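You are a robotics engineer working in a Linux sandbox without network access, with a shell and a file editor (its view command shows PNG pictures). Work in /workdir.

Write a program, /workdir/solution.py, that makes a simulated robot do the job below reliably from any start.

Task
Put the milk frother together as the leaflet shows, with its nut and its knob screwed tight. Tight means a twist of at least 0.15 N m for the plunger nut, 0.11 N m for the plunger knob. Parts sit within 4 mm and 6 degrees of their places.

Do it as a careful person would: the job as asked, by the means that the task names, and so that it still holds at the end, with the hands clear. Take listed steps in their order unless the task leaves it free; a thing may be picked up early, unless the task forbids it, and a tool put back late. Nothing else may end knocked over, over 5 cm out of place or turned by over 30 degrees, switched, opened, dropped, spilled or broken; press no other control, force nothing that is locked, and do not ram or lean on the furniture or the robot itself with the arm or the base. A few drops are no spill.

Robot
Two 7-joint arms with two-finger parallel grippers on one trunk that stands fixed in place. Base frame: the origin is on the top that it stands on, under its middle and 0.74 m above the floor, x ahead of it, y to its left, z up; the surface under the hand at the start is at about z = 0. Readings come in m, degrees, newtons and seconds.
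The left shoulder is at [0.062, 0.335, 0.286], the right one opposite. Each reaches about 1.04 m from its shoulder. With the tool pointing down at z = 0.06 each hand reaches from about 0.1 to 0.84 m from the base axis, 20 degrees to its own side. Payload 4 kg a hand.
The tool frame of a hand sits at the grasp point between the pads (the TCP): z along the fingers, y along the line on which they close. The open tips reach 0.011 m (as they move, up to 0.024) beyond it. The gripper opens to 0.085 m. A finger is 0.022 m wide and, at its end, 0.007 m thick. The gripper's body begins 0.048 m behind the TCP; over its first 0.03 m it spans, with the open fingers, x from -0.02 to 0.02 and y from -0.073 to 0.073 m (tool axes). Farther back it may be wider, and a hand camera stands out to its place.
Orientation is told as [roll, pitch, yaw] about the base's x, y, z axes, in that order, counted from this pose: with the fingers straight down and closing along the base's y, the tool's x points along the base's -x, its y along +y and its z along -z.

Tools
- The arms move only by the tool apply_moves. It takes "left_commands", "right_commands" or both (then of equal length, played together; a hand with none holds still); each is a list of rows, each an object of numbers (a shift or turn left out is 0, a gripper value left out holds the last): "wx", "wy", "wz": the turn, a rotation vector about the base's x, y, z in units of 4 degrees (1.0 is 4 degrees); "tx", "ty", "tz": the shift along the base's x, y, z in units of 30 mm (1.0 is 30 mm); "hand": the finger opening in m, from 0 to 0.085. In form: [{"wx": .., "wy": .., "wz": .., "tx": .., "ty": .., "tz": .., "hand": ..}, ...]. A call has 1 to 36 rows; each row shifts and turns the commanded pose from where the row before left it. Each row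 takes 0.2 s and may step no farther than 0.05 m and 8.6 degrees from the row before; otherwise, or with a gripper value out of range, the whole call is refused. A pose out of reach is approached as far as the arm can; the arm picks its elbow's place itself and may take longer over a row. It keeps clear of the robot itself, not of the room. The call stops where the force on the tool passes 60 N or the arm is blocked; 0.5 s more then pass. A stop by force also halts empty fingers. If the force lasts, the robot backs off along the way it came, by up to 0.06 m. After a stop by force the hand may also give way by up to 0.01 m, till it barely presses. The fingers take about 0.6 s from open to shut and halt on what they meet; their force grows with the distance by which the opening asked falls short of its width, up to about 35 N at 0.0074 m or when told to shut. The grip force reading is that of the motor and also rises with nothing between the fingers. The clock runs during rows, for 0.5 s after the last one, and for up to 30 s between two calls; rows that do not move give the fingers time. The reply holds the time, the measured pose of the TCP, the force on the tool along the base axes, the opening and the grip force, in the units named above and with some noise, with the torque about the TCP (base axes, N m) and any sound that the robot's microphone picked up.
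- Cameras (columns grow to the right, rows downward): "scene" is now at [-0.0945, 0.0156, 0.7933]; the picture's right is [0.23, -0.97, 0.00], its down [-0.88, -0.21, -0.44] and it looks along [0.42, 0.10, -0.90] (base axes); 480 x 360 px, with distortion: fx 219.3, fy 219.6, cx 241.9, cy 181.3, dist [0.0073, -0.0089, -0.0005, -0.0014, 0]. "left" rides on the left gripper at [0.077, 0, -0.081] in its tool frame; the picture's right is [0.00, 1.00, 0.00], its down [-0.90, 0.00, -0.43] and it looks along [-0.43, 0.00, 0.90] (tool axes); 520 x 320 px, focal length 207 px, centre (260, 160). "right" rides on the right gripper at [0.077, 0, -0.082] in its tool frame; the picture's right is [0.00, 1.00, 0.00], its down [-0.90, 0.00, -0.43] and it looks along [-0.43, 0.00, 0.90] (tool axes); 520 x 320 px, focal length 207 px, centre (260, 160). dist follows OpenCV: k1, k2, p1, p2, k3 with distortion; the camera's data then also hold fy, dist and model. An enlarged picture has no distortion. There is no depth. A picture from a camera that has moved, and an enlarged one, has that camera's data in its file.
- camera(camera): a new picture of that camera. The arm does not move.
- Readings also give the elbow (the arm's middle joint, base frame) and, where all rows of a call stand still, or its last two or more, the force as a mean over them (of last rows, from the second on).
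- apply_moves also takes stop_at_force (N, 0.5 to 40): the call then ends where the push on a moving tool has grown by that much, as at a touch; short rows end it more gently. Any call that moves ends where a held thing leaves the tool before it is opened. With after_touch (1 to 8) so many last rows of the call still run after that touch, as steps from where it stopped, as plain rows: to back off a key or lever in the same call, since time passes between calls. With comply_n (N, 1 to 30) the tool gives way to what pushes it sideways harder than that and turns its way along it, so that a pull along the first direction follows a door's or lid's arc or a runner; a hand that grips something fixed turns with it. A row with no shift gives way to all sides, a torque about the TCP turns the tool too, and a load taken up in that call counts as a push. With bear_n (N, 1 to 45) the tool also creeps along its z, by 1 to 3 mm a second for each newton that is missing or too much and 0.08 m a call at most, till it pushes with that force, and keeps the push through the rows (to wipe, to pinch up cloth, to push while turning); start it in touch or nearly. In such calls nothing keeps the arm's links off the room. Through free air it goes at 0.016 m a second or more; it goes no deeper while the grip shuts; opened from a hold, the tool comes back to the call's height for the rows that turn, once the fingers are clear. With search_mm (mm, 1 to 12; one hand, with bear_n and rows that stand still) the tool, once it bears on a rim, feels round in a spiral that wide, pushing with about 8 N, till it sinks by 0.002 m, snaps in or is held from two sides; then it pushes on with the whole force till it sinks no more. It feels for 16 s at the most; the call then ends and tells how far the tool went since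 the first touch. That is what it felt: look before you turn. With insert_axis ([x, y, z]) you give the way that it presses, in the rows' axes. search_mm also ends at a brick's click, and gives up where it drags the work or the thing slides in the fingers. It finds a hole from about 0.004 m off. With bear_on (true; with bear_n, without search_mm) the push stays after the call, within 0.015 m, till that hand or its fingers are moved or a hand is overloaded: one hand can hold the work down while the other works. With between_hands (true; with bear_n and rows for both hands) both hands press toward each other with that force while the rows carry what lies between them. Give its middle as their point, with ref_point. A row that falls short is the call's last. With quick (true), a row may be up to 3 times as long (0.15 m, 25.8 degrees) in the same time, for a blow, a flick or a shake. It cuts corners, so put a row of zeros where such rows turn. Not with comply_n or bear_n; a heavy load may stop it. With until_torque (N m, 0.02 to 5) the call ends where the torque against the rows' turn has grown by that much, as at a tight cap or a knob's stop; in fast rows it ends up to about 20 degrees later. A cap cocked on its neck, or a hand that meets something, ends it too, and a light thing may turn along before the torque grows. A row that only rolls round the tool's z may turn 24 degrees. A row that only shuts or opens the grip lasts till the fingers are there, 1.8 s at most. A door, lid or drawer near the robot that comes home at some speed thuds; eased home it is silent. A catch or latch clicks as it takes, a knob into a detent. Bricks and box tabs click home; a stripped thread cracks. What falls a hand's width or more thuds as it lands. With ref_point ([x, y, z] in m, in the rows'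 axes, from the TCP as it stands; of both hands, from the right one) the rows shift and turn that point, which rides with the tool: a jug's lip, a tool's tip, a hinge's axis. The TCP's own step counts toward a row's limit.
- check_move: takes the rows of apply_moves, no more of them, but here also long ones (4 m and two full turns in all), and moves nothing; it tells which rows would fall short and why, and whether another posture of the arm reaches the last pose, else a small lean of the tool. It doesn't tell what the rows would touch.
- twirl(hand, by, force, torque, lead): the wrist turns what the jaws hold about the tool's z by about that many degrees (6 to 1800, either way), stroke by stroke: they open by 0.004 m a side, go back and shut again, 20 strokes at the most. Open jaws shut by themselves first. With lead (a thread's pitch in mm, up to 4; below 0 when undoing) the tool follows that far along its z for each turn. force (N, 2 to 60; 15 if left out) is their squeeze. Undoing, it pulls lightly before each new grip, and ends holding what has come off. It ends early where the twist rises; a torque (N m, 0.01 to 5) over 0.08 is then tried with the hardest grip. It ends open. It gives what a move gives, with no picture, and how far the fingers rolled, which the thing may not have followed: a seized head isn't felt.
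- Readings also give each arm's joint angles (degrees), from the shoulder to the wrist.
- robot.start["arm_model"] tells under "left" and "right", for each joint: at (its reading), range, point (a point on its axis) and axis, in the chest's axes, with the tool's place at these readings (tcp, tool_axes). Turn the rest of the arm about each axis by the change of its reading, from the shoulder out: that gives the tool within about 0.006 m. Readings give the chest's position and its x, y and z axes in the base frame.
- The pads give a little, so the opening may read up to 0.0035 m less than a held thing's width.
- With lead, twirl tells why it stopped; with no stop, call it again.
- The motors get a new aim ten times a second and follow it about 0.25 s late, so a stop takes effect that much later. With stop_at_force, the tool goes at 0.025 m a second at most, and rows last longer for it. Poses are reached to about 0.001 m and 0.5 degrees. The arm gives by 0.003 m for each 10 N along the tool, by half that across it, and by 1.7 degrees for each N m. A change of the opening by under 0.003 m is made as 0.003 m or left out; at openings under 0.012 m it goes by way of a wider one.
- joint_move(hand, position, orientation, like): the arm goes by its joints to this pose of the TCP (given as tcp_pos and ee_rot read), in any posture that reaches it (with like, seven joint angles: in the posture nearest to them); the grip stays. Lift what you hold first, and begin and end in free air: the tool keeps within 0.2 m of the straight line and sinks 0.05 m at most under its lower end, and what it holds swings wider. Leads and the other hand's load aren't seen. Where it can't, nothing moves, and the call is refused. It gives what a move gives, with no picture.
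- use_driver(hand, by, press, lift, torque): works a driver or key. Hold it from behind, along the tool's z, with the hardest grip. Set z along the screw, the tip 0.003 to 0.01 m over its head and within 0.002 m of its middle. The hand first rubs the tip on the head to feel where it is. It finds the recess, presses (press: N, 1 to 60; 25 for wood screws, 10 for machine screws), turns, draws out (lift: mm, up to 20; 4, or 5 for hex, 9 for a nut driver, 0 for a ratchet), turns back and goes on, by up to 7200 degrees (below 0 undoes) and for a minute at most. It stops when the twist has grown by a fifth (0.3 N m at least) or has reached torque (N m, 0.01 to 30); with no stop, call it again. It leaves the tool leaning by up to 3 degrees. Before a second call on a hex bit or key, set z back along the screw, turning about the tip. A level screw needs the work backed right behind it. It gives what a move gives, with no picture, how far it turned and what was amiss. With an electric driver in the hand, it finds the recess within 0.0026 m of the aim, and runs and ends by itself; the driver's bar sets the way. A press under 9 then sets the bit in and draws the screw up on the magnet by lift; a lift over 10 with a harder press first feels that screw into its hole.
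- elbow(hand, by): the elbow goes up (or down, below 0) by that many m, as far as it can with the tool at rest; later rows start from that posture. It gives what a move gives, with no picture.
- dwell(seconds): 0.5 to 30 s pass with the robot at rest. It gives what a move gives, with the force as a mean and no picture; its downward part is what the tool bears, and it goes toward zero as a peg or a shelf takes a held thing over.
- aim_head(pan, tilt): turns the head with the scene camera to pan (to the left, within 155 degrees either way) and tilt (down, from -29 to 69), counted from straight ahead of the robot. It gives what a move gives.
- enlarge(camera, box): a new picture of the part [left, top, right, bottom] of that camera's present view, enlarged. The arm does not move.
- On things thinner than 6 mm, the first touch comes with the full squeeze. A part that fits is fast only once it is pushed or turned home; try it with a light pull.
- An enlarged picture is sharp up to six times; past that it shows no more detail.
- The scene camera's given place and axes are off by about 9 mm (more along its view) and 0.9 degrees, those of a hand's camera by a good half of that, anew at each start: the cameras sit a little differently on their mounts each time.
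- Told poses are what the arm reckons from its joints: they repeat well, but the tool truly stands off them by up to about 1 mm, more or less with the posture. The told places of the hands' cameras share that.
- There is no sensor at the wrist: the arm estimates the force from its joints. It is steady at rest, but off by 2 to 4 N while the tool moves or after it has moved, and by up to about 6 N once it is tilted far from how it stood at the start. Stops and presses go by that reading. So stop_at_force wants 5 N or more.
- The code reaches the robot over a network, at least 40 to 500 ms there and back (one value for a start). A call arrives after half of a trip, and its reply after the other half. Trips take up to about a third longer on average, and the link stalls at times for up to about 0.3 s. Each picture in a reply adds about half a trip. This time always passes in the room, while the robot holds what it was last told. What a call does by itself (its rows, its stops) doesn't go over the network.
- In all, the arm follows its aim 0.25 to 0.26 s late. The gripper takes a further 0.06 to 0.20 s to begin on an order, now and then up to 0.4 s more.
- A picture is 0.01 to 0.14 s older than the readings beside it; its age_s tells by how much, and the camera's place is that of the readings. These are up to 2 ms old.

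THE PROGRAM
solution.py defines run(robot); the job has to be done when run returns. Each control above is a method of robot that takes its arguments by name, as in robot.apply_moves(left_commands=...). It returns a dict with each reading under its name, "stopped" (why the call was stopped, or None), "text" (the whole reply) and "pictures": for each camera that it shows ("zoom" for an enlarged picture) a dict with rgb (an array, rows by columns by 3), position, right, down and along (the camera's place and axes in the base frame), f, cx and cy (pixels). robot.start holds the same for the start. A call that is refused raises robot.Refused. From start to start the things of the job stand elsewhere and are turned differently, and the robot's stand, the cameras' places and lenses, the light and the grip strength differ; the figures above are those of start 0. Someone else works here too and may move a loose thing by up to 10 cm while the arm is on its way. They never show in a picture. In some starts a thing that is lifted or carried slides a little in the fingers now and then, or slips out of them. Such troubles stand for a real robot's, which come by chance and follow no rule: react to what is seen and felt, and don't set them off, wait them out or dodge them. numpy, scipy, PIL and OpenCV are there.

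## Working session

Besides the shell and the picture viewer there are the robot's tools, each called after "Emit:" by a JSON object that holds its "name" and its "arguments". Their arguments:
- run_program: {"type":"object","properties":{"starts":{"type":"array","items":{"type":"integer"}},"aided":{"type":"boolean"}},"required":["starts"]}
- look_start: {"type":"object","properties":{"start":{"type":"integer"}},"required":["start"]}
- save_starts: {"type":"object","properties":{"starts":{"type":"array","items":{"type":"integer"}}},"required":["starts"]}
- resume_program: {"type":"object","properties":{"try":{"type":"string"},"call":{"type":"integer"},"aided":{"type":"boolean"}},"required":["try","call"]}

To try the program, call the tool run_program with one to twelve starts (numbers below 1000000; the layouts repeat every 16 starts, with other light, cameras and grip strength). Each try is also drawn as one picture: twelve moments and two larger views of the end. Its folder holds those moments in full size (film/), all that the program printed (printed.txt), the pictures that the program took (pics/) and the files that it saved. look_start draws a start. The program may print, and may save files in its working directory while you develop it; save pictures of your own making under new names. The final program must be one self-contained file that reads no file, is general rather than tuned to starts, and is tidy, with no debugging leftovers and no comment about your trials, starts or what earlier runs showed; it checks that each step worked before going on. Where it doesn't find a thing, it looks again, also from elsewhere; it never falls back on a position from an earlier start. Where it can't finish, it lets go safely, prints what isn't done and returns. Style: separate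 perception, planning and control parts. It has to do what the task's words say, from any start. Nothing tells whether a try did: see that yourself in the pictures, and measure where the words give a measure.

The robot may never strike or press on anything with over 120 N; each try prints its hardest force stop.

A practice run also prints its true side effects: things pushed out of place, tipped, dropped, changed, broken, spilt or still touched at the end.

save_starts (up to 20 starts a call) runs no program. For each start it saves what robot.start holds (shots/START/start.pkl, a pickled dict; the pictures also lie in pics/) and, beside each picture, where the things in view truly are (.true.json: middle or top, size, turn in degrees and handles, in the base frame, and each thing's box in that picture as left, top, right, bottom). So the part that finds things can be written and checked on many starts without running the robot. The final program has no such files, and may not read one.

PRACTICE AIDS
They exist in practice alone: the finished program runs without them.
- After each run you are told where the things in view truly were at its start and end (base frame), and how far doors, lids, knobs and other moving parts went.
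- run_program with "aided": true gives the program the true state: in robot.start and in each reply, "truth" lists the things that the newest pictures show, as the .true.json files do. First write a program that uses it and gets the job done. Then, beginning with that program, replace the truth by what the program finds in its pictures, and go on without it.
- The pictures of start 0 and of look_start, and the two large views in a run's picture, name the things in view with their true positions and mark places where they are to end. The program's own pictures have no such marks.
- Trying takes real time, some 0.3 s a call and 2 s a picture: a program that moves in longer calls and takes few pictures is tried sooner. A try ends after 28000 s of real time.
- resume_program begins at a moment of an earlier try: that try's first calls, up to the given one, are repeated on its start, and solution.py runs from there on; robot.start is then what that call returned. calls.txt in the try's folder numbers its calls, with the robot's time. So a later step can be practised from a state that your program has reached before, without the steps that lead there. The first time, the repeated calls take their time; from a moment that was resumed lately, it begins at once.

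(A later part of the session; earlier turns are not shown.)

```bash
cd /workdir; wc -l src/*.py; cat src/a_geometry.py src/b_parts.py
```

```text
  135 src/a_geometry.py
   91 src/b_parts.py
  161 src/c1_find.py
  112 src/c2_fit.py
   36 src/c3_jug.py
   63 src/c4_places.py
  461 src/d_planning.py
  224 src/e_control.py
  276 src/f_lookout.py
  377 src/g_job.py
 1936 total
"""Put a milk frother together as its leaflet shows.

Order of work: plunger into the jug; coarse sieve, spacer, fine sieve and nut onto its rod; the nut
screwed tight (for this the plunger comes out of the jug and goes back in); lid; knob screwed tight.

The file has five parts: geometry, perception, planning, control and the job itself.
Lengths are in metres, angles in degrees and forces in newtons. A pose is a 4 x 4 matrix in the
base frame. Functions on poses and points take whole arrays of them.
"""
from contextlib import contextmanager, suppress
from dataclasses import dataclass, replace
from functools import cached_property

import cv2
import numpy as np
from scipy.linalg import block_diag
from scipy.optimize import least_squares
from scipy.spatial import ConvexHull
from scipy.spatial.transform import Rotation

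# ======================================================================================
# Geometry
# ======================================================================================

UP = np.array([0.0, 0.0, 1.0])
FLAT = np.array([1.0, 1.0, 0.0])
TOOL_DOWN = np.diag([-1.0, 1.0, -1.0])


class Trouble(Exception):
    """A step did not work."""


def length(v):
    return np.linalg.norm(v, axis=-1)


def unit(v):
    v = np.asarray(v, float)
    return v / (length(v)[..., None] + 1e-12)


def dot(a, b):
    return np.sum(a * b, axis=-1)


def angle(a, b):
    return np.degrees(np.arccos(np.clip(dot(unit(a), unit(b)), -1, 1)))


def heading(azimuth):
    a = np.radians(azimuth)
    return np.stack([np.cos(a), np.sin(a), np.zeros_like(a)], -1)


def rotation(vector):
    """Rotation matrices from rotation vectors in degrees."""
    vector = np.asarray(vector, float)
    matrices = Rotation.from_rotvec(vector.reshape(-1, 3), degrees=True).as_matrix()
    return matrices.reshape(vector.shape + (3,))


def turn_between(start, end):
    """Rotation vectors, in degrees and base axes, that take one orientation to another."""
    change = end[..., :3, :3] @ np.swapaxes(start[..., :3, :3], -1, -2)
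    vectors = Rotation.from_matrix(change.reshape(-1, 3, 3)).as_rotvec(degrees=True)
    return vectors.reshape(change.shape[:-1])


def axes(z, x_hint):
    """Orientation with the given z axis and its x axis as near to the hint as may be."""
    z = unit(z)
    x = unit(x_hint - z * dot(z, x_hint)[..., None])
    return np.stack(np.broadcast_arrays(x, np.cross(z, x), z), -1)


def axes_round(z):
    """Some orientation with the given z axis."""
    return axes(z, np.eye(3)[np.argmin(np.abs(z))])


def pose(position, orientation):
    position = np.asarray(position, float)
    result = np.zeros(np.broadcast_shapes(position.shape[:-1], orientation.shape[:-2]) + (4, 4))
    result[..., :3, :3], result[..., :3, 3], result[..., 3, 3] = orientation, position, 1
    return result


def upright(position):
    return pose(position, np.eye(3))


def origin(poses):
    return poses[..., :3, 3]


def carry(poses, points):
    """Base-frame places of points that are given in the frame of each pose."""
    return np.asarray(points) @ np.swapaxes(poses[..., :3, :3], -1, -2) + origin(poses)[..., None, :]


def shifted(poses, shift):
    return pose(origin(poses) + shift, poses[..., :3, :3])


def backed(poses, distance):
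    """Tool poses drawn back along the fingers."""
    return shifted(poses, -distance * poses[..., :3, 2])


def turned(poses, vector, pivot):
    spin = rotation(vector)
    lever = (spin @ (origin(poses) - pivot)[..., None])[..., 0]
    return pose(pivot + lever, spin @ poses[..., :3, :3])


def between(start, end, count):
    """Evenly spaced poses after `start` up to `end`, along a new axis before the matrices."""
    share = np.arange(1, count + 1)[:, None] / count
    positions = origin(start)[..., None, :] + share * (origin(end) - origin(start))[..., None, :]
    spin = rotation(share * turn_between(start, end)[..., None, :])
    return pose(positions, spin @ start[..., None, :3, :3])


def route(*stations, step=0.03, turn=8.0):
    """Poses in short steps through the stations, the first station included."""
    stations = np.broadcast_arrays(*stations)
    legs = [stations[0][..., None, :, :]]
    for start, end in zip(stations, stations[1:]):
        steps = max(length(origin(end) - origin(start)).max() / step,
                    length(turn_between(start, end)).max() / turn)
        legs.append(between(start, end, max(1, int(np.ceil(steps)))))
    return np.concatenate(legs, -3)


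# The parts. Each has its own frame: the origin in the middle of its underside, z along its bore.

JUG, PLUNGER, COARSE, SPACER = 'jug', 'plunger', 'coarse sieve', 'spacer'
FINE, NUT, LID, KNOB = 'fine sieve', 'nut', 'lid', 'knob'
LOADED = 'plunger with its sieves'


@dataclass(frozen=True)
class Part:
    drums: tuple            # cylinders that hold it: radius, bottom, top
    rings: tuple            # what tells it from afar: kind of surface, radius, height, whether it is there
    middle: float           # the height at which those rings place it
    plain: float            # the score from which those rings leave no doubt
    profile: tuple          # its outline from the bottom up: radius, height
    marks: tuple            # circles on its faces: radius, height, which way the face looks
    grip: float = 0.0       # height of the middle of the stretch that the pads take
    reach: float = 0.0      # how far the fingertips may go below that
    width: float = 0.0      # its width there
    disc: float = 0.0       # top of the disc that the fingertips stay above
    lean: float = 4.0       # how far the hand may lean from its axis to fit it
    tilts: tuple = ()       # at which it may come to rest, other than upright
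    reversible: bool = False

    @property
    def radius(self):
        return max(drum[0] for drum in self.drums)

    @property
    def height(self):
        return max(drum[2] for drum in self.drums)


def sieve(colour):
    return Part(drums=((0.034, 0, 0.004), (0.010, 0.004, 0.011)),
                rings=((colour, 0.031, 0.004, True), (colour, 0.006, 0.010, True), (colour, 0.042, 0, False)),
                middle=0.004, plain=0.55,
                profile=((0.0338, 0), (0.0338, 0.0034), (0.0098, 0.0034), (0.0098, 0.0107)),
                marks=((0.0288, 0.0034, 1), (0.0032, 0.011, 1)), grip=0.0075, reach=0.0025, width=0.020, disc=0.004,
                lean=37, tilts=(14,))


def collar(colour, radius, height, chamfer, reach):
    return Part(drums=((radius, 0, height),),
                rings=((colour, 0.6 * radius, height / 2, True), ('ground', radius + 0.009, height / 2, True)),
                middle=height / 2, plain=0.75,
                profile=((radius - chamfer, 0), (radius, chamfer), (radius, height - chamfer), (radius - chamfer, height)),
                marks=((0.0033, 0, -1), (0.0033, height, 1)),
                grip=height / 2, reach=reach, width=2 * radius, lean=37, tilts=(20, 40, 65, 90), reversible=True)


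PARTS = {
    JUG: Part(drums=((0.039, 0, 0.105),),
              rings=(('grey', 0.018, 0.105, True), ('grey', 0.033, 0.105, True), ('gleam', 0.0385, 0.105, True),
                     ('gleam', 0.032, 0.105, False), ('ground', 0.046, 0.105, True)),
              middle=0.105, plain=0.28, profile=(), marks=((0.039, 0.105, 1), (0.037, 0.105, 1))),
    PLUNGER: Part(drums=((0.033, 0, 0.004), (0.003, 0.004, 0.150)),
                  rings=(('grey', 0.031, 0.004, True), ('gleam', 0.031, 0.004, True), ('grey', 0.004, 0.004, True),
                         ('ground', 0.022, 0.004, True), ('ground', 0.039, 0.004, True)),
                  middle=0.004, plain=0.35, profile=((0.0327, 0), (0.0327, 0.003)), marks=((0.02885, 0.003, 1),),
                  grip=0.136, reach=0.014, width=0.006, lean=25),
    LOADED: Part(drums=((0.034, 0, 0.030), (0.013, 0.030, 0.057), (0.003, 0.057, 0.150)),
                 rings=(('blue', 0.031, 0.029, True), ('blue', 0.042, 0.029, False), ('blue', 0.006, 0.029, False)),
                 middle=0.029, plain=0.55, profile=((0.0338, 0.026), (0.0338, 0.0294)), marks=((0.0288, 0.0294, 1),),
                 grip=0.136, reach=0.014, width=0.006, lean=12),
    COARSE: sieve('red'),
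    SPACER: collar('yellow', 0.009, 0.011, chamfer=0.0006, reach=0.0035),
    FINE: sieve('blue'),
    NUT: collar('black', 0.0128, 0.014, chamfer=0.001, reach=0.0045),
    LID: Part(drums=((0.036, 0, 0.008), (0.041, 0.008, 0.011), (0.012, 0.011, 0.027)),
              rings=(('black', 0.012, 0.011, True), ('black', 0.024, 0.011, True), ('black', 0.034, 0.011, True),
                     ('gleam', 0.042, 0.011, False), ('ground', 0.048, 0.011, True)),
              middle=0.011, plain=0.65,
              profile=((0.041, 0.008), (0.041, 0.0108), (0.0117, 0.0145), (0.0117, 0.0265)),
              marks=((0.0038, 0.027, 1),), grip=0.021, reach=0.0055, width=0.024, disc=0.0145, lean=37, tilts=(14,)),
    KNOB: Part(drums=((0.015, 0, 0.026),), rings=(('wood', 0.004, 0.011, True), ('wood', 0.010, 0.011, True)),
               middle=0.012, plain=0.48,
               profile=((0.009, 0), (0.0135, 0.0048), (0.015, 0.012), (0.0135, 0.020), (0.0085, 0.0248), (0.0005, 0.026)),
               marks=((0.0033, 0, -1),), grip=0.012, reach=0.008, width=0.030, tilts=(47, 78, 101, 136, 172)),
}
ROD_END = Part(drums=((0.003, 0.138, 0.150),), rings=(), middle=0.150, plain=1,
               profile=((0.003, 0.138), (0.003, 0.148), (0.002, 0.150)), marks=())
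ROD_LENGTH = 0.150
SEATS = {COARSE: 0.004, SPACER: 0.015, FINE: 0.026, NUT: 0.037, LID: 0.093, KNOB: 0.139}     # up the plunger
NUT_THREAD = 0.006          # how far above its seat the nut meets its thread
BOARD_TOP = 0.010
JUG_FLOOR = 0.004
RIM_RADIUS = 0.03847
RIM_HEIGHT = 0.105
HANDLE = (0.056, 0.022, 0.015, 0.100)       # distance from the jug's axis, radius, bottom, top
```

```bash
cd /workdir; cat src/c1_find.py src/c2_fit.py
```

```text
# ======================================================================================
# Perception
# ======================================================================================

# Colours, as the logarithms of red over green and of blue over green.
HUES = {'grey': (0.04, -0.01), 'green': (-0.19, -0.20), 'wood': (0.25, -0.33),
        'red': (0.62, -0.03), 'yellow': (0.28, -0.85), 'blue': (-0.25, 0.36)}
CELL = 0.002                # of the maps that show the table from above


def hues(rgb):
    logs = np.log(rgb + 4)
    return logs[..., ::2] - logs[..., 1:2]


def white_balanced(rgb):
    """The picture without its colour cast; most of any picture is grey, green or wood."""
    off = hues(cv2.blur(rgb, (5, 5))[::6, ::6]).reshape(-1, 1, 2) - np.float32(list(HUES.values())[:3])
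    red, blue = np.median(off[np.arange(len(off)), length(off).argmin(1)], 0)
    return rgb * np.exp(np.float32([-red, 0, -blue]))


class View:
    """A picture with its camera."""

    def __init__(self, picture, mount=np.eye(4)):
        self.told = pose(picture['position'], axes(picture['along'], picture['right']))
        self.camera = self.told @ mount
        self.rgb = white_balanced(np.asarray(picture['rgb'], np.float32))
        self.focal, self.centre = picture['f'], np.array([picture['cx'], picture['cy']])
        self.size = np.array(self.rgb.shape[1::-1])
        self.blurs = {}

    @property
    def eye(self):
        return origin(self.camera)

    def project(self, points):
        local = (points - self.eye) @ self.camera[:3, :3]
        return self.centre + self.focal * local[..., :2] / np.maximum(local[..., 2:], 1e-3)

    def shows(self, points):
        pixels = self.project(points)
        return ((pixels > 1) & (pixels < self.size - 2)).all(-1)

    def sample(self, image, points, outside=cv2.BORDER_CONSTANT):
        """The values of an image of this view at points in space."""
        pixels = self.project(points).reshape(-1, 2).astype(np.float32)
        padded = np.resize(pixels, (len(pixels) // 1024 + 1, 1024, 2))
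        values = cv2.remap(image, padded, None, cv2.INTER_LINEAR, borderMode=outside)
        return values.reshape(-1, *image.shape[2:])[:len(pixels)].reshape(points.shape[:-1] + image.shape[2:])

    def blurred(self, width):
        width = max(0.8, round(float(width) * 2) / 2)
        if width not in self.blurs:
            self.blurs[width] = cv2.GaussianBlur(self.rgb, (0, 0), width)
        return self.blurs[width]

    def slide(self, point, height):
        """The point at that height which is seen in the same place."""
        return self.eye + (point - self.eye) * ((height - self.eye[2]) / (point[..., 2] - self.eye[2]))[..., None]

    @cached_property
    def kinds(self):
        """For each kind of surface, how much each pixel looks like it (0 to 1)."""
        logs = np.log(self.blurred(0.8) + 4)
        nearness = -np.sum((hues(self.blurred(0.8))[..., None, :] - np.float32(list(HUES.values()))) ** 2, -1) / 0.02
        shares = np.exp(nearness - nearness.max(-1, keepdims=True))
        kinds = dict(zip(HUES, np.moveaxis(shares / shares.sum(-1, keepdims=True), -1, 0).copy()))
        kinds['ground'] = kinds['green'] + kinds['wood']
        light = logs.max(-1)
        usual = np.average(light, weights=kinds['ground'] + 1e-6)
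        kinds['black'] = kinds['grey'] * np.clip((usual - light - 0.05) / 0.3, 0, 1)
        lines = cv2.morphologyEx(logs.min(-1), cv2.MORPH_TOPHAT, np.ones((9, 9), np.uint8))
        kinds['gleam'] = cv2.dilate(np.clip(lines / 0.25, 0, 1), np.ones((2, 2), np.uint8))
        return {kind: np.float32(image) for kind, image in kinds.items()}


def table_grid(middle, half_width, frame=np.eye(3)):
    steps = np.arange(-half_width, half_width, CELL)
    return middle * FLAT + steps[:, None, None] * frame[:, 0] + steps[None, :, None] * frame[:, 1]


def ring_mean(image, radius):
    size = int(radius / CELL) + 2
    rows, columns = np.mgrid[-size:size + 1, -size:size + 1]
    ring = np.clip(1 - np.abs(np.hypot(rows, columns) - radius / CELL), 0, None)
    return cv2.filter2D(image, -1, np.float32(ring / ring.sum()), borderType=cv2.BORDER_CONSTANT)


def roundness(view, centres, radius):
    """How well the picture shows the outline of a ball at each of these places."""
    sight = np.swapaxes(axes(centres - view.eye, view.camera[:3, 0]), -1, -2)
    outward, along = (heading(np.arange(start, start + 360, 18)) @ sight for start in (0, 90))
    outline, contrasts = centres[..., None, :] + radius * outward, []
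    for way in (outward, along):
        before, after = (view.sample(view.blurred(0.8), outline + step * way, cv2.BORDER_REPLICATE)
                         for step in (-0.0013, 0.0013))
        contrasts.append(length(after - before) / (before.mean(-1) + 20))
    across, along = contrasts
    return np.mean((across - along) / (across + along + 0.05), -1)


def sightings(view, name, grid):
    """Where on the table a part may be, as (score, the middle of the part), best first."""
    part, scores = PARTS[name], np.ones(grid.shape[:2], np.float32)
    for kind, radius, height, wanted in part.rings:
        seen = view.sample(view.kinds[kind], grid + (height + BOARD_TOP / 2) * UP)
        share = np.clip(ring_mean(seen, radius), 0, 1)
        scores *= share if wanted else 1 - share
    middles = grid + (part.middle + BOARD_TOP / 2) * UP
    if name == KNOB:
        scores[scores < 0.4] = 0
        scores[scores > 0] *= roundness(view, middles[scores > 0], part.radius)
    smooth = cv2.GaussianBlur(scores, (0, 0), 1.5) if part.reversible else scores
    peaks = np.argwhere((smooth == cv2.dilate(smooth, np.ones((15, 15), np.uint8))) & (scores > 0.03))
    found = [(float(scores[row, column]), middles[row, column]) for row, column in peaks]
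    return sorted(found, key=lambda sighting: -sighting[0])[:8]


class Board:
    """The green board: x along it, y towards the back of the table."""

    def __init__(self, view):
        grid = table_grid(np.array([0.35, 0.0, 0.0]), 0.7) + BOARD_TOP * UP
        green = cv2.morphologyEx(np.uint8(view.sample(view.kinds['green'], grid) > 0.5),
                                 cv2.MORPH_OPEN, np.ones((9, 9), np.uint8))
        count, labels, stats, _ = cv2.connectedComponentsWithStats(cv2.dilate(green, np.ones((21, 21), np.uint8)))
        if count < 2:
            raise Trouble('the board is not in view')
        points = grid[(labels == 1 + stats[1:, cv2.CC_STAT_AREA].argmax()) & (green > 0)] * FLAT
        frames = rotation(np.arange(-180, 0, 0.5)[:, None] * UP)
        low, high = np.percentile(points[::5] @ frames, (0.3, 99.7), axis=1)
        spans = (high - low)[:, :2]
        best = np.argmin(spans.prod(-1) + (spans[:, 0] < spans[:, 1]))
        self.place = pose(frames[best] @ (low + high)[best] / 2, frames[best])
        self.half_size = spans[best] / 2


class Backdrop:
    """Where the free table ends behind the board: at the leaflet's foot, or else at the wall."""

    HALF_WIDTH = 0.6

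    def __init__(self, view, board):
        self.place = board.place
        grid = table_grid(origin(board.place), self.HALF_WIDTH, board.place[:3, :3])
        covered = cv2.medianBlur(np.uint8(view.sample(1 - view.kinds['ground'], grid) > 0.5), 25)
        self.bare = grid[::5, ::5][covered[::5, ::5] == 0]
        covered = cv2.morphologyEx(covered, cv2.MORPH_OPEN, np.ones((55, 21), np.uint8))
        behind = np.arange(covered.shape[1]) * CELL - self.HALF_WIDTH
        feet = np.where(covered & (behind > board.half_size[1]), behind, self.HALF_WIDTH).min(1)
        self.feet = cv2.erode(feet[None], np.ones((1, 41), np.uint8))[0]

    def depth(self, points):
        """How far points are behind that line."""
        local = (points[..., :3] - origin(self.place)) @ self.place[:3, :2]
        return local[..., 1] - np.interp((local[..., 0] + self.HALF_WIDTH) / CELL,
                                         np.arange(len(self.feet)), self.feet)


def outline(part, places, eye):
    """Points on a part's edges as seen from the eye, the way across each edge, and which are in sight."""
    eyes = carry(np.linalg.inv(places), [eye])
    corners = np.array(part.profile).reshape(-1, 2)
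    sides = unit(np.diff(corners, axis=0)[:, ::-1] * [1, -1])
    faces = np.r_[[(0, -1)], sides, [(0, 1)]]
    circles = [(*corner, below, above) for corner, below, above in zip(corners, faces, faces[1:])]
    circles += [(radius, height, np.array([0, way]), np.array([1, way])) for radius, height, way in part.marks]
    points, tangents, seen = [], [], []
    for index, (radius, height, below, above) in enumerate(circles):
        out = heading(np.linspace(0, 360, 24 if radius < 0.006 else 48, endpoint=False))
        ring = radius * out + height * UP
        first, second = (dot(unit(eyes - ring), face[0] * out + face[1] * UP) for face in (below, above))
        if index >= len(corners):
            visible = first > 0.2
        else:
            convex = below[0] * above[1] - below[1] * above[0] > 0
            crease = (np.minimum(first, second) > 0.15) & (dot(below, above) < 0.72)
            visible = crease | (convex & (first * second < 0))
        points.append(np.broadcast_to(ring, visible.shape + (3,)))
        tangents.append(np.broadcast_to(np.cross(UP, out), visible.shape + (3,)))
        seen.append(visible)

    # Each side also shows two straight edges, where the line of sight grazes it.
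    bearing = np.degrees(np.arctan2(eyes[..., 1], eyes[..., 0]))
    for low, high, side in zip(corners, corners[1:], sides):
        count = int(min(10, 12 * length(high - low) / corners[:, 0].max()))
        if side[0] < 0.3 or count == 0:
            continue
        cosine = (dot(low, side) - side[1] * eyes[..., 2]) / (side[0] * length(eyes[..., :2]) + 1e-9)
        out = heading(bearing + np.repeat([-1, 1], count) * np.degrees(np.arccos(np.clip(cosine, -1, 1))))
        radius, height = np.tile(np.linspace(low, high, count + 2)[1:-1], (2, 1)).T
        points.append(radius[:, None] * out + height[:, None] * UP)
        tangents.append((high - low)[0] * out + (high - low)[1] * UP)
        seen.append(np.broadcast_to((np.abs(cosine) < 1) & (np.abs(unit(eyes)[..., 2]) < 0.97), out.shape[:-1]))
    points = carry(places, np.concatenate(points, -2))
    tangents = np.concatenate(tangents, -2) @ np.swapaxes(places[..., :3, :3], -1, -2)
    return points, unit(np.cross(tangents, points - eye)), np.concatenate(seen, -1)


def edges(view, points, normals, reach):
    """How far along its normal the edge near each point lies, and how clear it is (0 to 1)."""
    pixel = np.median(length(points - view.eye)) / view.focal
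    step = max(reach / 8, 0.7 * pixel)
    count = int(np.ceil(reach / step)) + 2
    offsets = np.arange(-count, count + 1) * step
    lines = view.sample(view.blurred(0.7 * step / pixel),
                        points[..., None, :] + offsets[:, None] * normals[..., None, :], cv2.BORDER_REPLICATE)
    slopes = length(lines[..., 2:, :] - lines[..., :-2, :]) / (lines.mean((-1, -2))[..., None] + 20)
    tops = (slopes[..., 1:-1] >= slopes[..., 2:]) & (slopes[..., 1:-1] >= slopes[..., :-2])
    clearness = tops * slopes[..., 1:-1] / (slopes[..., 1:-1] + 0.1)
    best = np.argmax(clearness * (1 - 0.4 * (offsets[2:-2] / offsets[-3]) ** 2), -1)[..., None]
    before, peak, after = (np.take_along_axis(slopes, best + shift, -1)[..., 0] for shift in range(3))
    fraction = np.clip((after - before) / (2 * (2 * peak - before - after) + 1e-9), -0.5, 0.5)
    return offsets[2:-2][best[..., 0]] + step * fraction, np.take_along_axis(clearness, best, -1)[..., 0], pixel


def robust_solution(rows, misses, weights, scale, prior, wanted):
    """Least squares that heeds misses far beyond the scale little, drawn toward `wanted` by the prior."""
    change = np.zeros(wanted.shape)
    for widen in (4, 2, 1, 1):
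        left = misses - (rows @ change[..., None])[..., 0]
        heeded = np.swapaxes(rows * (weights / (1 + (left / (widen * scale)) ** 2) ** 2)[..., None], -1, -2)
        heeded /= 10 * scale ** 2
        change = np.linalg.solve(heeded @ rows + prior,
                                 heeded @ misses[..., None] + prior @ wanted[..., None])[..., 0]
    return change


def fit(views, part, guesses, play, tilt, reach=0.003, hidden=None):
    """Fit a part's outline to the pictures, from each of the guesses.

    The columns of `play` tell how far its middle may well be off in three ways, `tilt` how far its axis may.
    Returns the places and, for each, how much of the outline the pictures bear out (0 to 1).
    """
    prior = np.linalg.inv(block_diag(play @ play.T, np.radians(tilt) ** 2 * np.eye(3)))
    places = guesses
    for reach in reach * np.array([1, 1, 0.6, 0.4, 0.25, 0.15, 0.1, 0.1]):
        middles = carry(places, [part.middle * UP])
        rows, misses, weights, seens, nearness = [], [], [], [], []
        for view in views:
            points, normals, seen = outline(part, places, view.eye)
            seen = seen & view.shows(points) & (True if hidden is None else ~hidden(points))
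            miss, clearness, pixel = edges(view, points, normals, reach)
            rows.append(np.concatenate([normals, np.cross(points - middles, normals)], -1))
            misses.append(miss), seens.append(seen), weights.append(seen * clearness)
            nearness.append(np.exp(-(miss / max(0.00025, pixel)) ** 2 / 2))
        rows = np.concatenate(rows, -2)
        misses, weights, seens, nearness = (np.concatenate(a, -1) for a in (misses, weights, seens, nearness))
        back = np.concatenate([(carry(guesses, [part.middle * UP]) - middles)[..., 0, :],
                               np.radians(turn_between(places, guesses))], -1)
        change = robust_solution(rows, misses, weights, max(reach / 4, 0.0002), prior, back)
        places = shifted(turned(places, np.degrees(change[..., 3:]), middles[..., 0, :]), change[..., :3])
    return places, np.sum(weights * nearness, -1) / np.maximum(seens.sum(-1), 30)


def lowest(part, axis):
    """The height of a part's lowest point over its origin, with its axis as given."""
    radius, height = np.array(part.profile + ((part.drums[0][0], 0),) * (part.radius > 0.02)).T
    return np.min(axis[..., 2:] * height - length(axis * FLAT)[..., None] * radius, -1)


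def ways_to_lie(name, view, middle):
    """The ways in which a part that is seen there may lie, on the table and on the board."""
    part = PARTS[name]
    turns = np.array([0 * UP] + [tilt * heading(bearing) for tilt in part.tilts for bearing in range(0, 360, 30)])
    frames = np.repeat(rotation(turns), 2, 0)
    axis = frames[..., 2]
    heights = np.tile([0, BOARD_TOP], len(turns)) - lowest(part, axis) + part.middle * axis[:, 2]
    return pose(view.slide(middle, heights) - part.middle * axis, frames)
```

```bash
cd /workdir; cat src/c3_jug.py src/c4_places.py
```

```text
def rim_points(view, middle):
    """Points on the bright line of the jug's rim, whose middle is seen near that place."""
    points = middle + np.arange(0.032, 0.045, 0.00015)[:, None] * heading(np.arange(0, 360, 3))[:, None]
    colours = cv2.GaussianBlur(view.sample(view.blurred(0.8), points), (13, 1), 2)
    light = 2 * np.log(colours.min(-1) + 4) - np.log(colours.max(-1) + 4)
    ridge = light[:, 8:-8] - np.maximum(light[:, :-16], light[:, 16:])
    return points[np.arange(len(points)), ridge.argmax(1) + 8][ridge.max(1) > 0.05]


def fit_rim(views, middles, mount_play):
    """The camera's mount, the middle of the rim, and the share of the rim that each view bears out."""
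    height = middles[0][2]
    sights = [(rim_points(view, middle) - view.eye) @ view.camera[:3, :3] for view, middle in zip(views, middles)]

    def misses(values):
        for view, sight in zip(views, sights):
            camera = view.camera @ pose(values[:3] / 1000, rotation(values[3:6]))
            rays = sight @ camera[:3, :3].T
            hits = origin(camera) + rays * (height - camera[2, 3]) / rays[:, 2:]
            yield (length(hits[:, :2] - values[6:] / 1000) - RIM_RADIUS) / 0.0002

    values = np.r_[np.zeros(6), 1000 * np.mean(middles, 0)[:2]]
    for loss in ('soft_l1', 'cauchy'):
        values = least_squares(lambda v: np.concatenate([*misses(v), v[:6] / mount_play]), values, loss=loss).x
    shares = [np.sum(np.abs(miss) < 2) / 120 for miss in misses(values)]
    return pose(values[:3] / 1000, rotation(values[3:6])), np.r_[values[6:] / 1000, height], min(shares)


def handle_bearing(views, foot):
    """The direction in which the black handle stands out from a jug with its foot at that place."""
    bearings = np.arange(0, 360, 3)
    points = foot + 0.092 * UP + np.arange(0.046, 0.072, 0.002)[:, None] * heading(bearings)[:, None]
    black = sum(view.sample(view.kinds['black'], points).mean(1) for view in views)
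    return bearings[np.argmax(2 * black - np.roll(black, 6) - np.roll(black, -6))]


def lying_place(view, name, middle):
    """How a part lies that is seen at that place, and how well the picture bears that out."""
    part = PARTS[name]
    for _ in range(2):
        guesses = ways_to_lie(name, view, middle)
        places, scores = fit([view], part, guesses, np.diag([0.003, 0.003, 0.002]), 12)
        scores = scores - 0.03 * (angle(places[:, :3, 2], UP) > 3) * (name == KNOB)
        place = places[np.argmax(scores)]
        middle = carry(place, [part.middle * UP])[0]
    if part.reversible and place[2, 2] < 0:
        place = turned(place, 180 * place[:3, 0], middle)
    if angle(place[:3, 2], UP) < 2.5:
        ground = BOARD_TOP * (origin(place)[2] > BOARD_TOP / 2)
        if abs(origin(place)[2] - ground) < 0.004:
            place = upright(view.slide(middle, ground + part.middle) - part.middle * UP)
    return place, scores.max()


def behind_fingers(tool, opening, eye):
    """A test of which points the fingers hide from the eye."""
    def hidden(points):
        local = (points - origin(tool)) @ tool[:3, :3]
        way = unit((eye - points) @ tool[:3, :3])
        x, y, z = np.moveaxis(local[..., None, :] + np.arange(0, 0.06, 0.003)[:, None] * way[..., None, :], -1, 0)
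        half_width = np.where(z > -0.012, PAD_HALF_WIDTH + 0.0015, 0.022)
        return ((np.abs(x) < half_width) & (np.abs(y) > opening / 2 - 0.0008) & (z < FINGERTIP + 0.001)).any(-1)
    return hidden


def behind_wall(jug, eye):
    """A test of which points in the jug its wall hides from the eye."""
    def hidden(points):
        share = (jug[2] + RIM_HEIGHT - eye[2]) / (points[..., 2:] - eye[2])
        return (length((eye + share * (points - eye) - jug) * FLAT) > RIM_RADIUS - 0.002) & (share[..., 0] < 1)
    return hidden


def held_place(view, part, place, tool, opening):
    """Where a held part is that may have slid or swung between the pads, and how sure that is."""
    x, y, z = tool[:3, :3].T
    down = unit(y * y[2] - UP)
    sunk = np.outer((0, 0.002, 0.004, 0.006), down)
    slid = np.array([across * x + along * z for across in (0, -0.004, 0.004) for along in (0, -0.003, 0.004)])
    hidden, found = behind_fingers(tool, opening, view.eye), []
    for slides, sideways, swings, tilt, doubt in ((sunk, 0.0003, [0], 0.2, 0), (slid, 0.002, [0], 0.2, 0.04),
                                                  (slid, 0.002, [0, -3, 3, -8, 8, -16, 16, -30, 30], 6, 0.07)):
        swung = turned(place, np.outer(swings, y), carry(place, [part.grip * UP])[0])
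        guesses = shifted(swung[:, None], slides).reshape(-1, 4, 4)
        play = np.c_[sideways * np.cross(y, down), 0.002 * y, 0.002 * down]
        places, scores = fit([view], part, guesses, play, tilt, 0.0025, hidden)
        found.append((places[np.argmax(scores)], scores.max() - doubt))
    return max(found, key=lambda result: result[1])


def standing_place(views, part, foot, across, along, hidden=None):
    """Where an upright part is that may be so far from `foot` across and along its axis, and how sure that is."""
    sideways, upward = (np.arange(-spread, spread + 1e-6, 0.002) for spread in (across, along))
    guesses = upright(foot + np.array([(x, y, z) for x in sideways for y in sideways for z in upward]))
    play = np.diag(np.clip((across, across, along), 0.0001, 0.002))
    places, scores = fit(views, part, guesses, play, 0.3, 0.0015, hidden)
    return origin(places[np.argmax(scores)]), scores.max()
```

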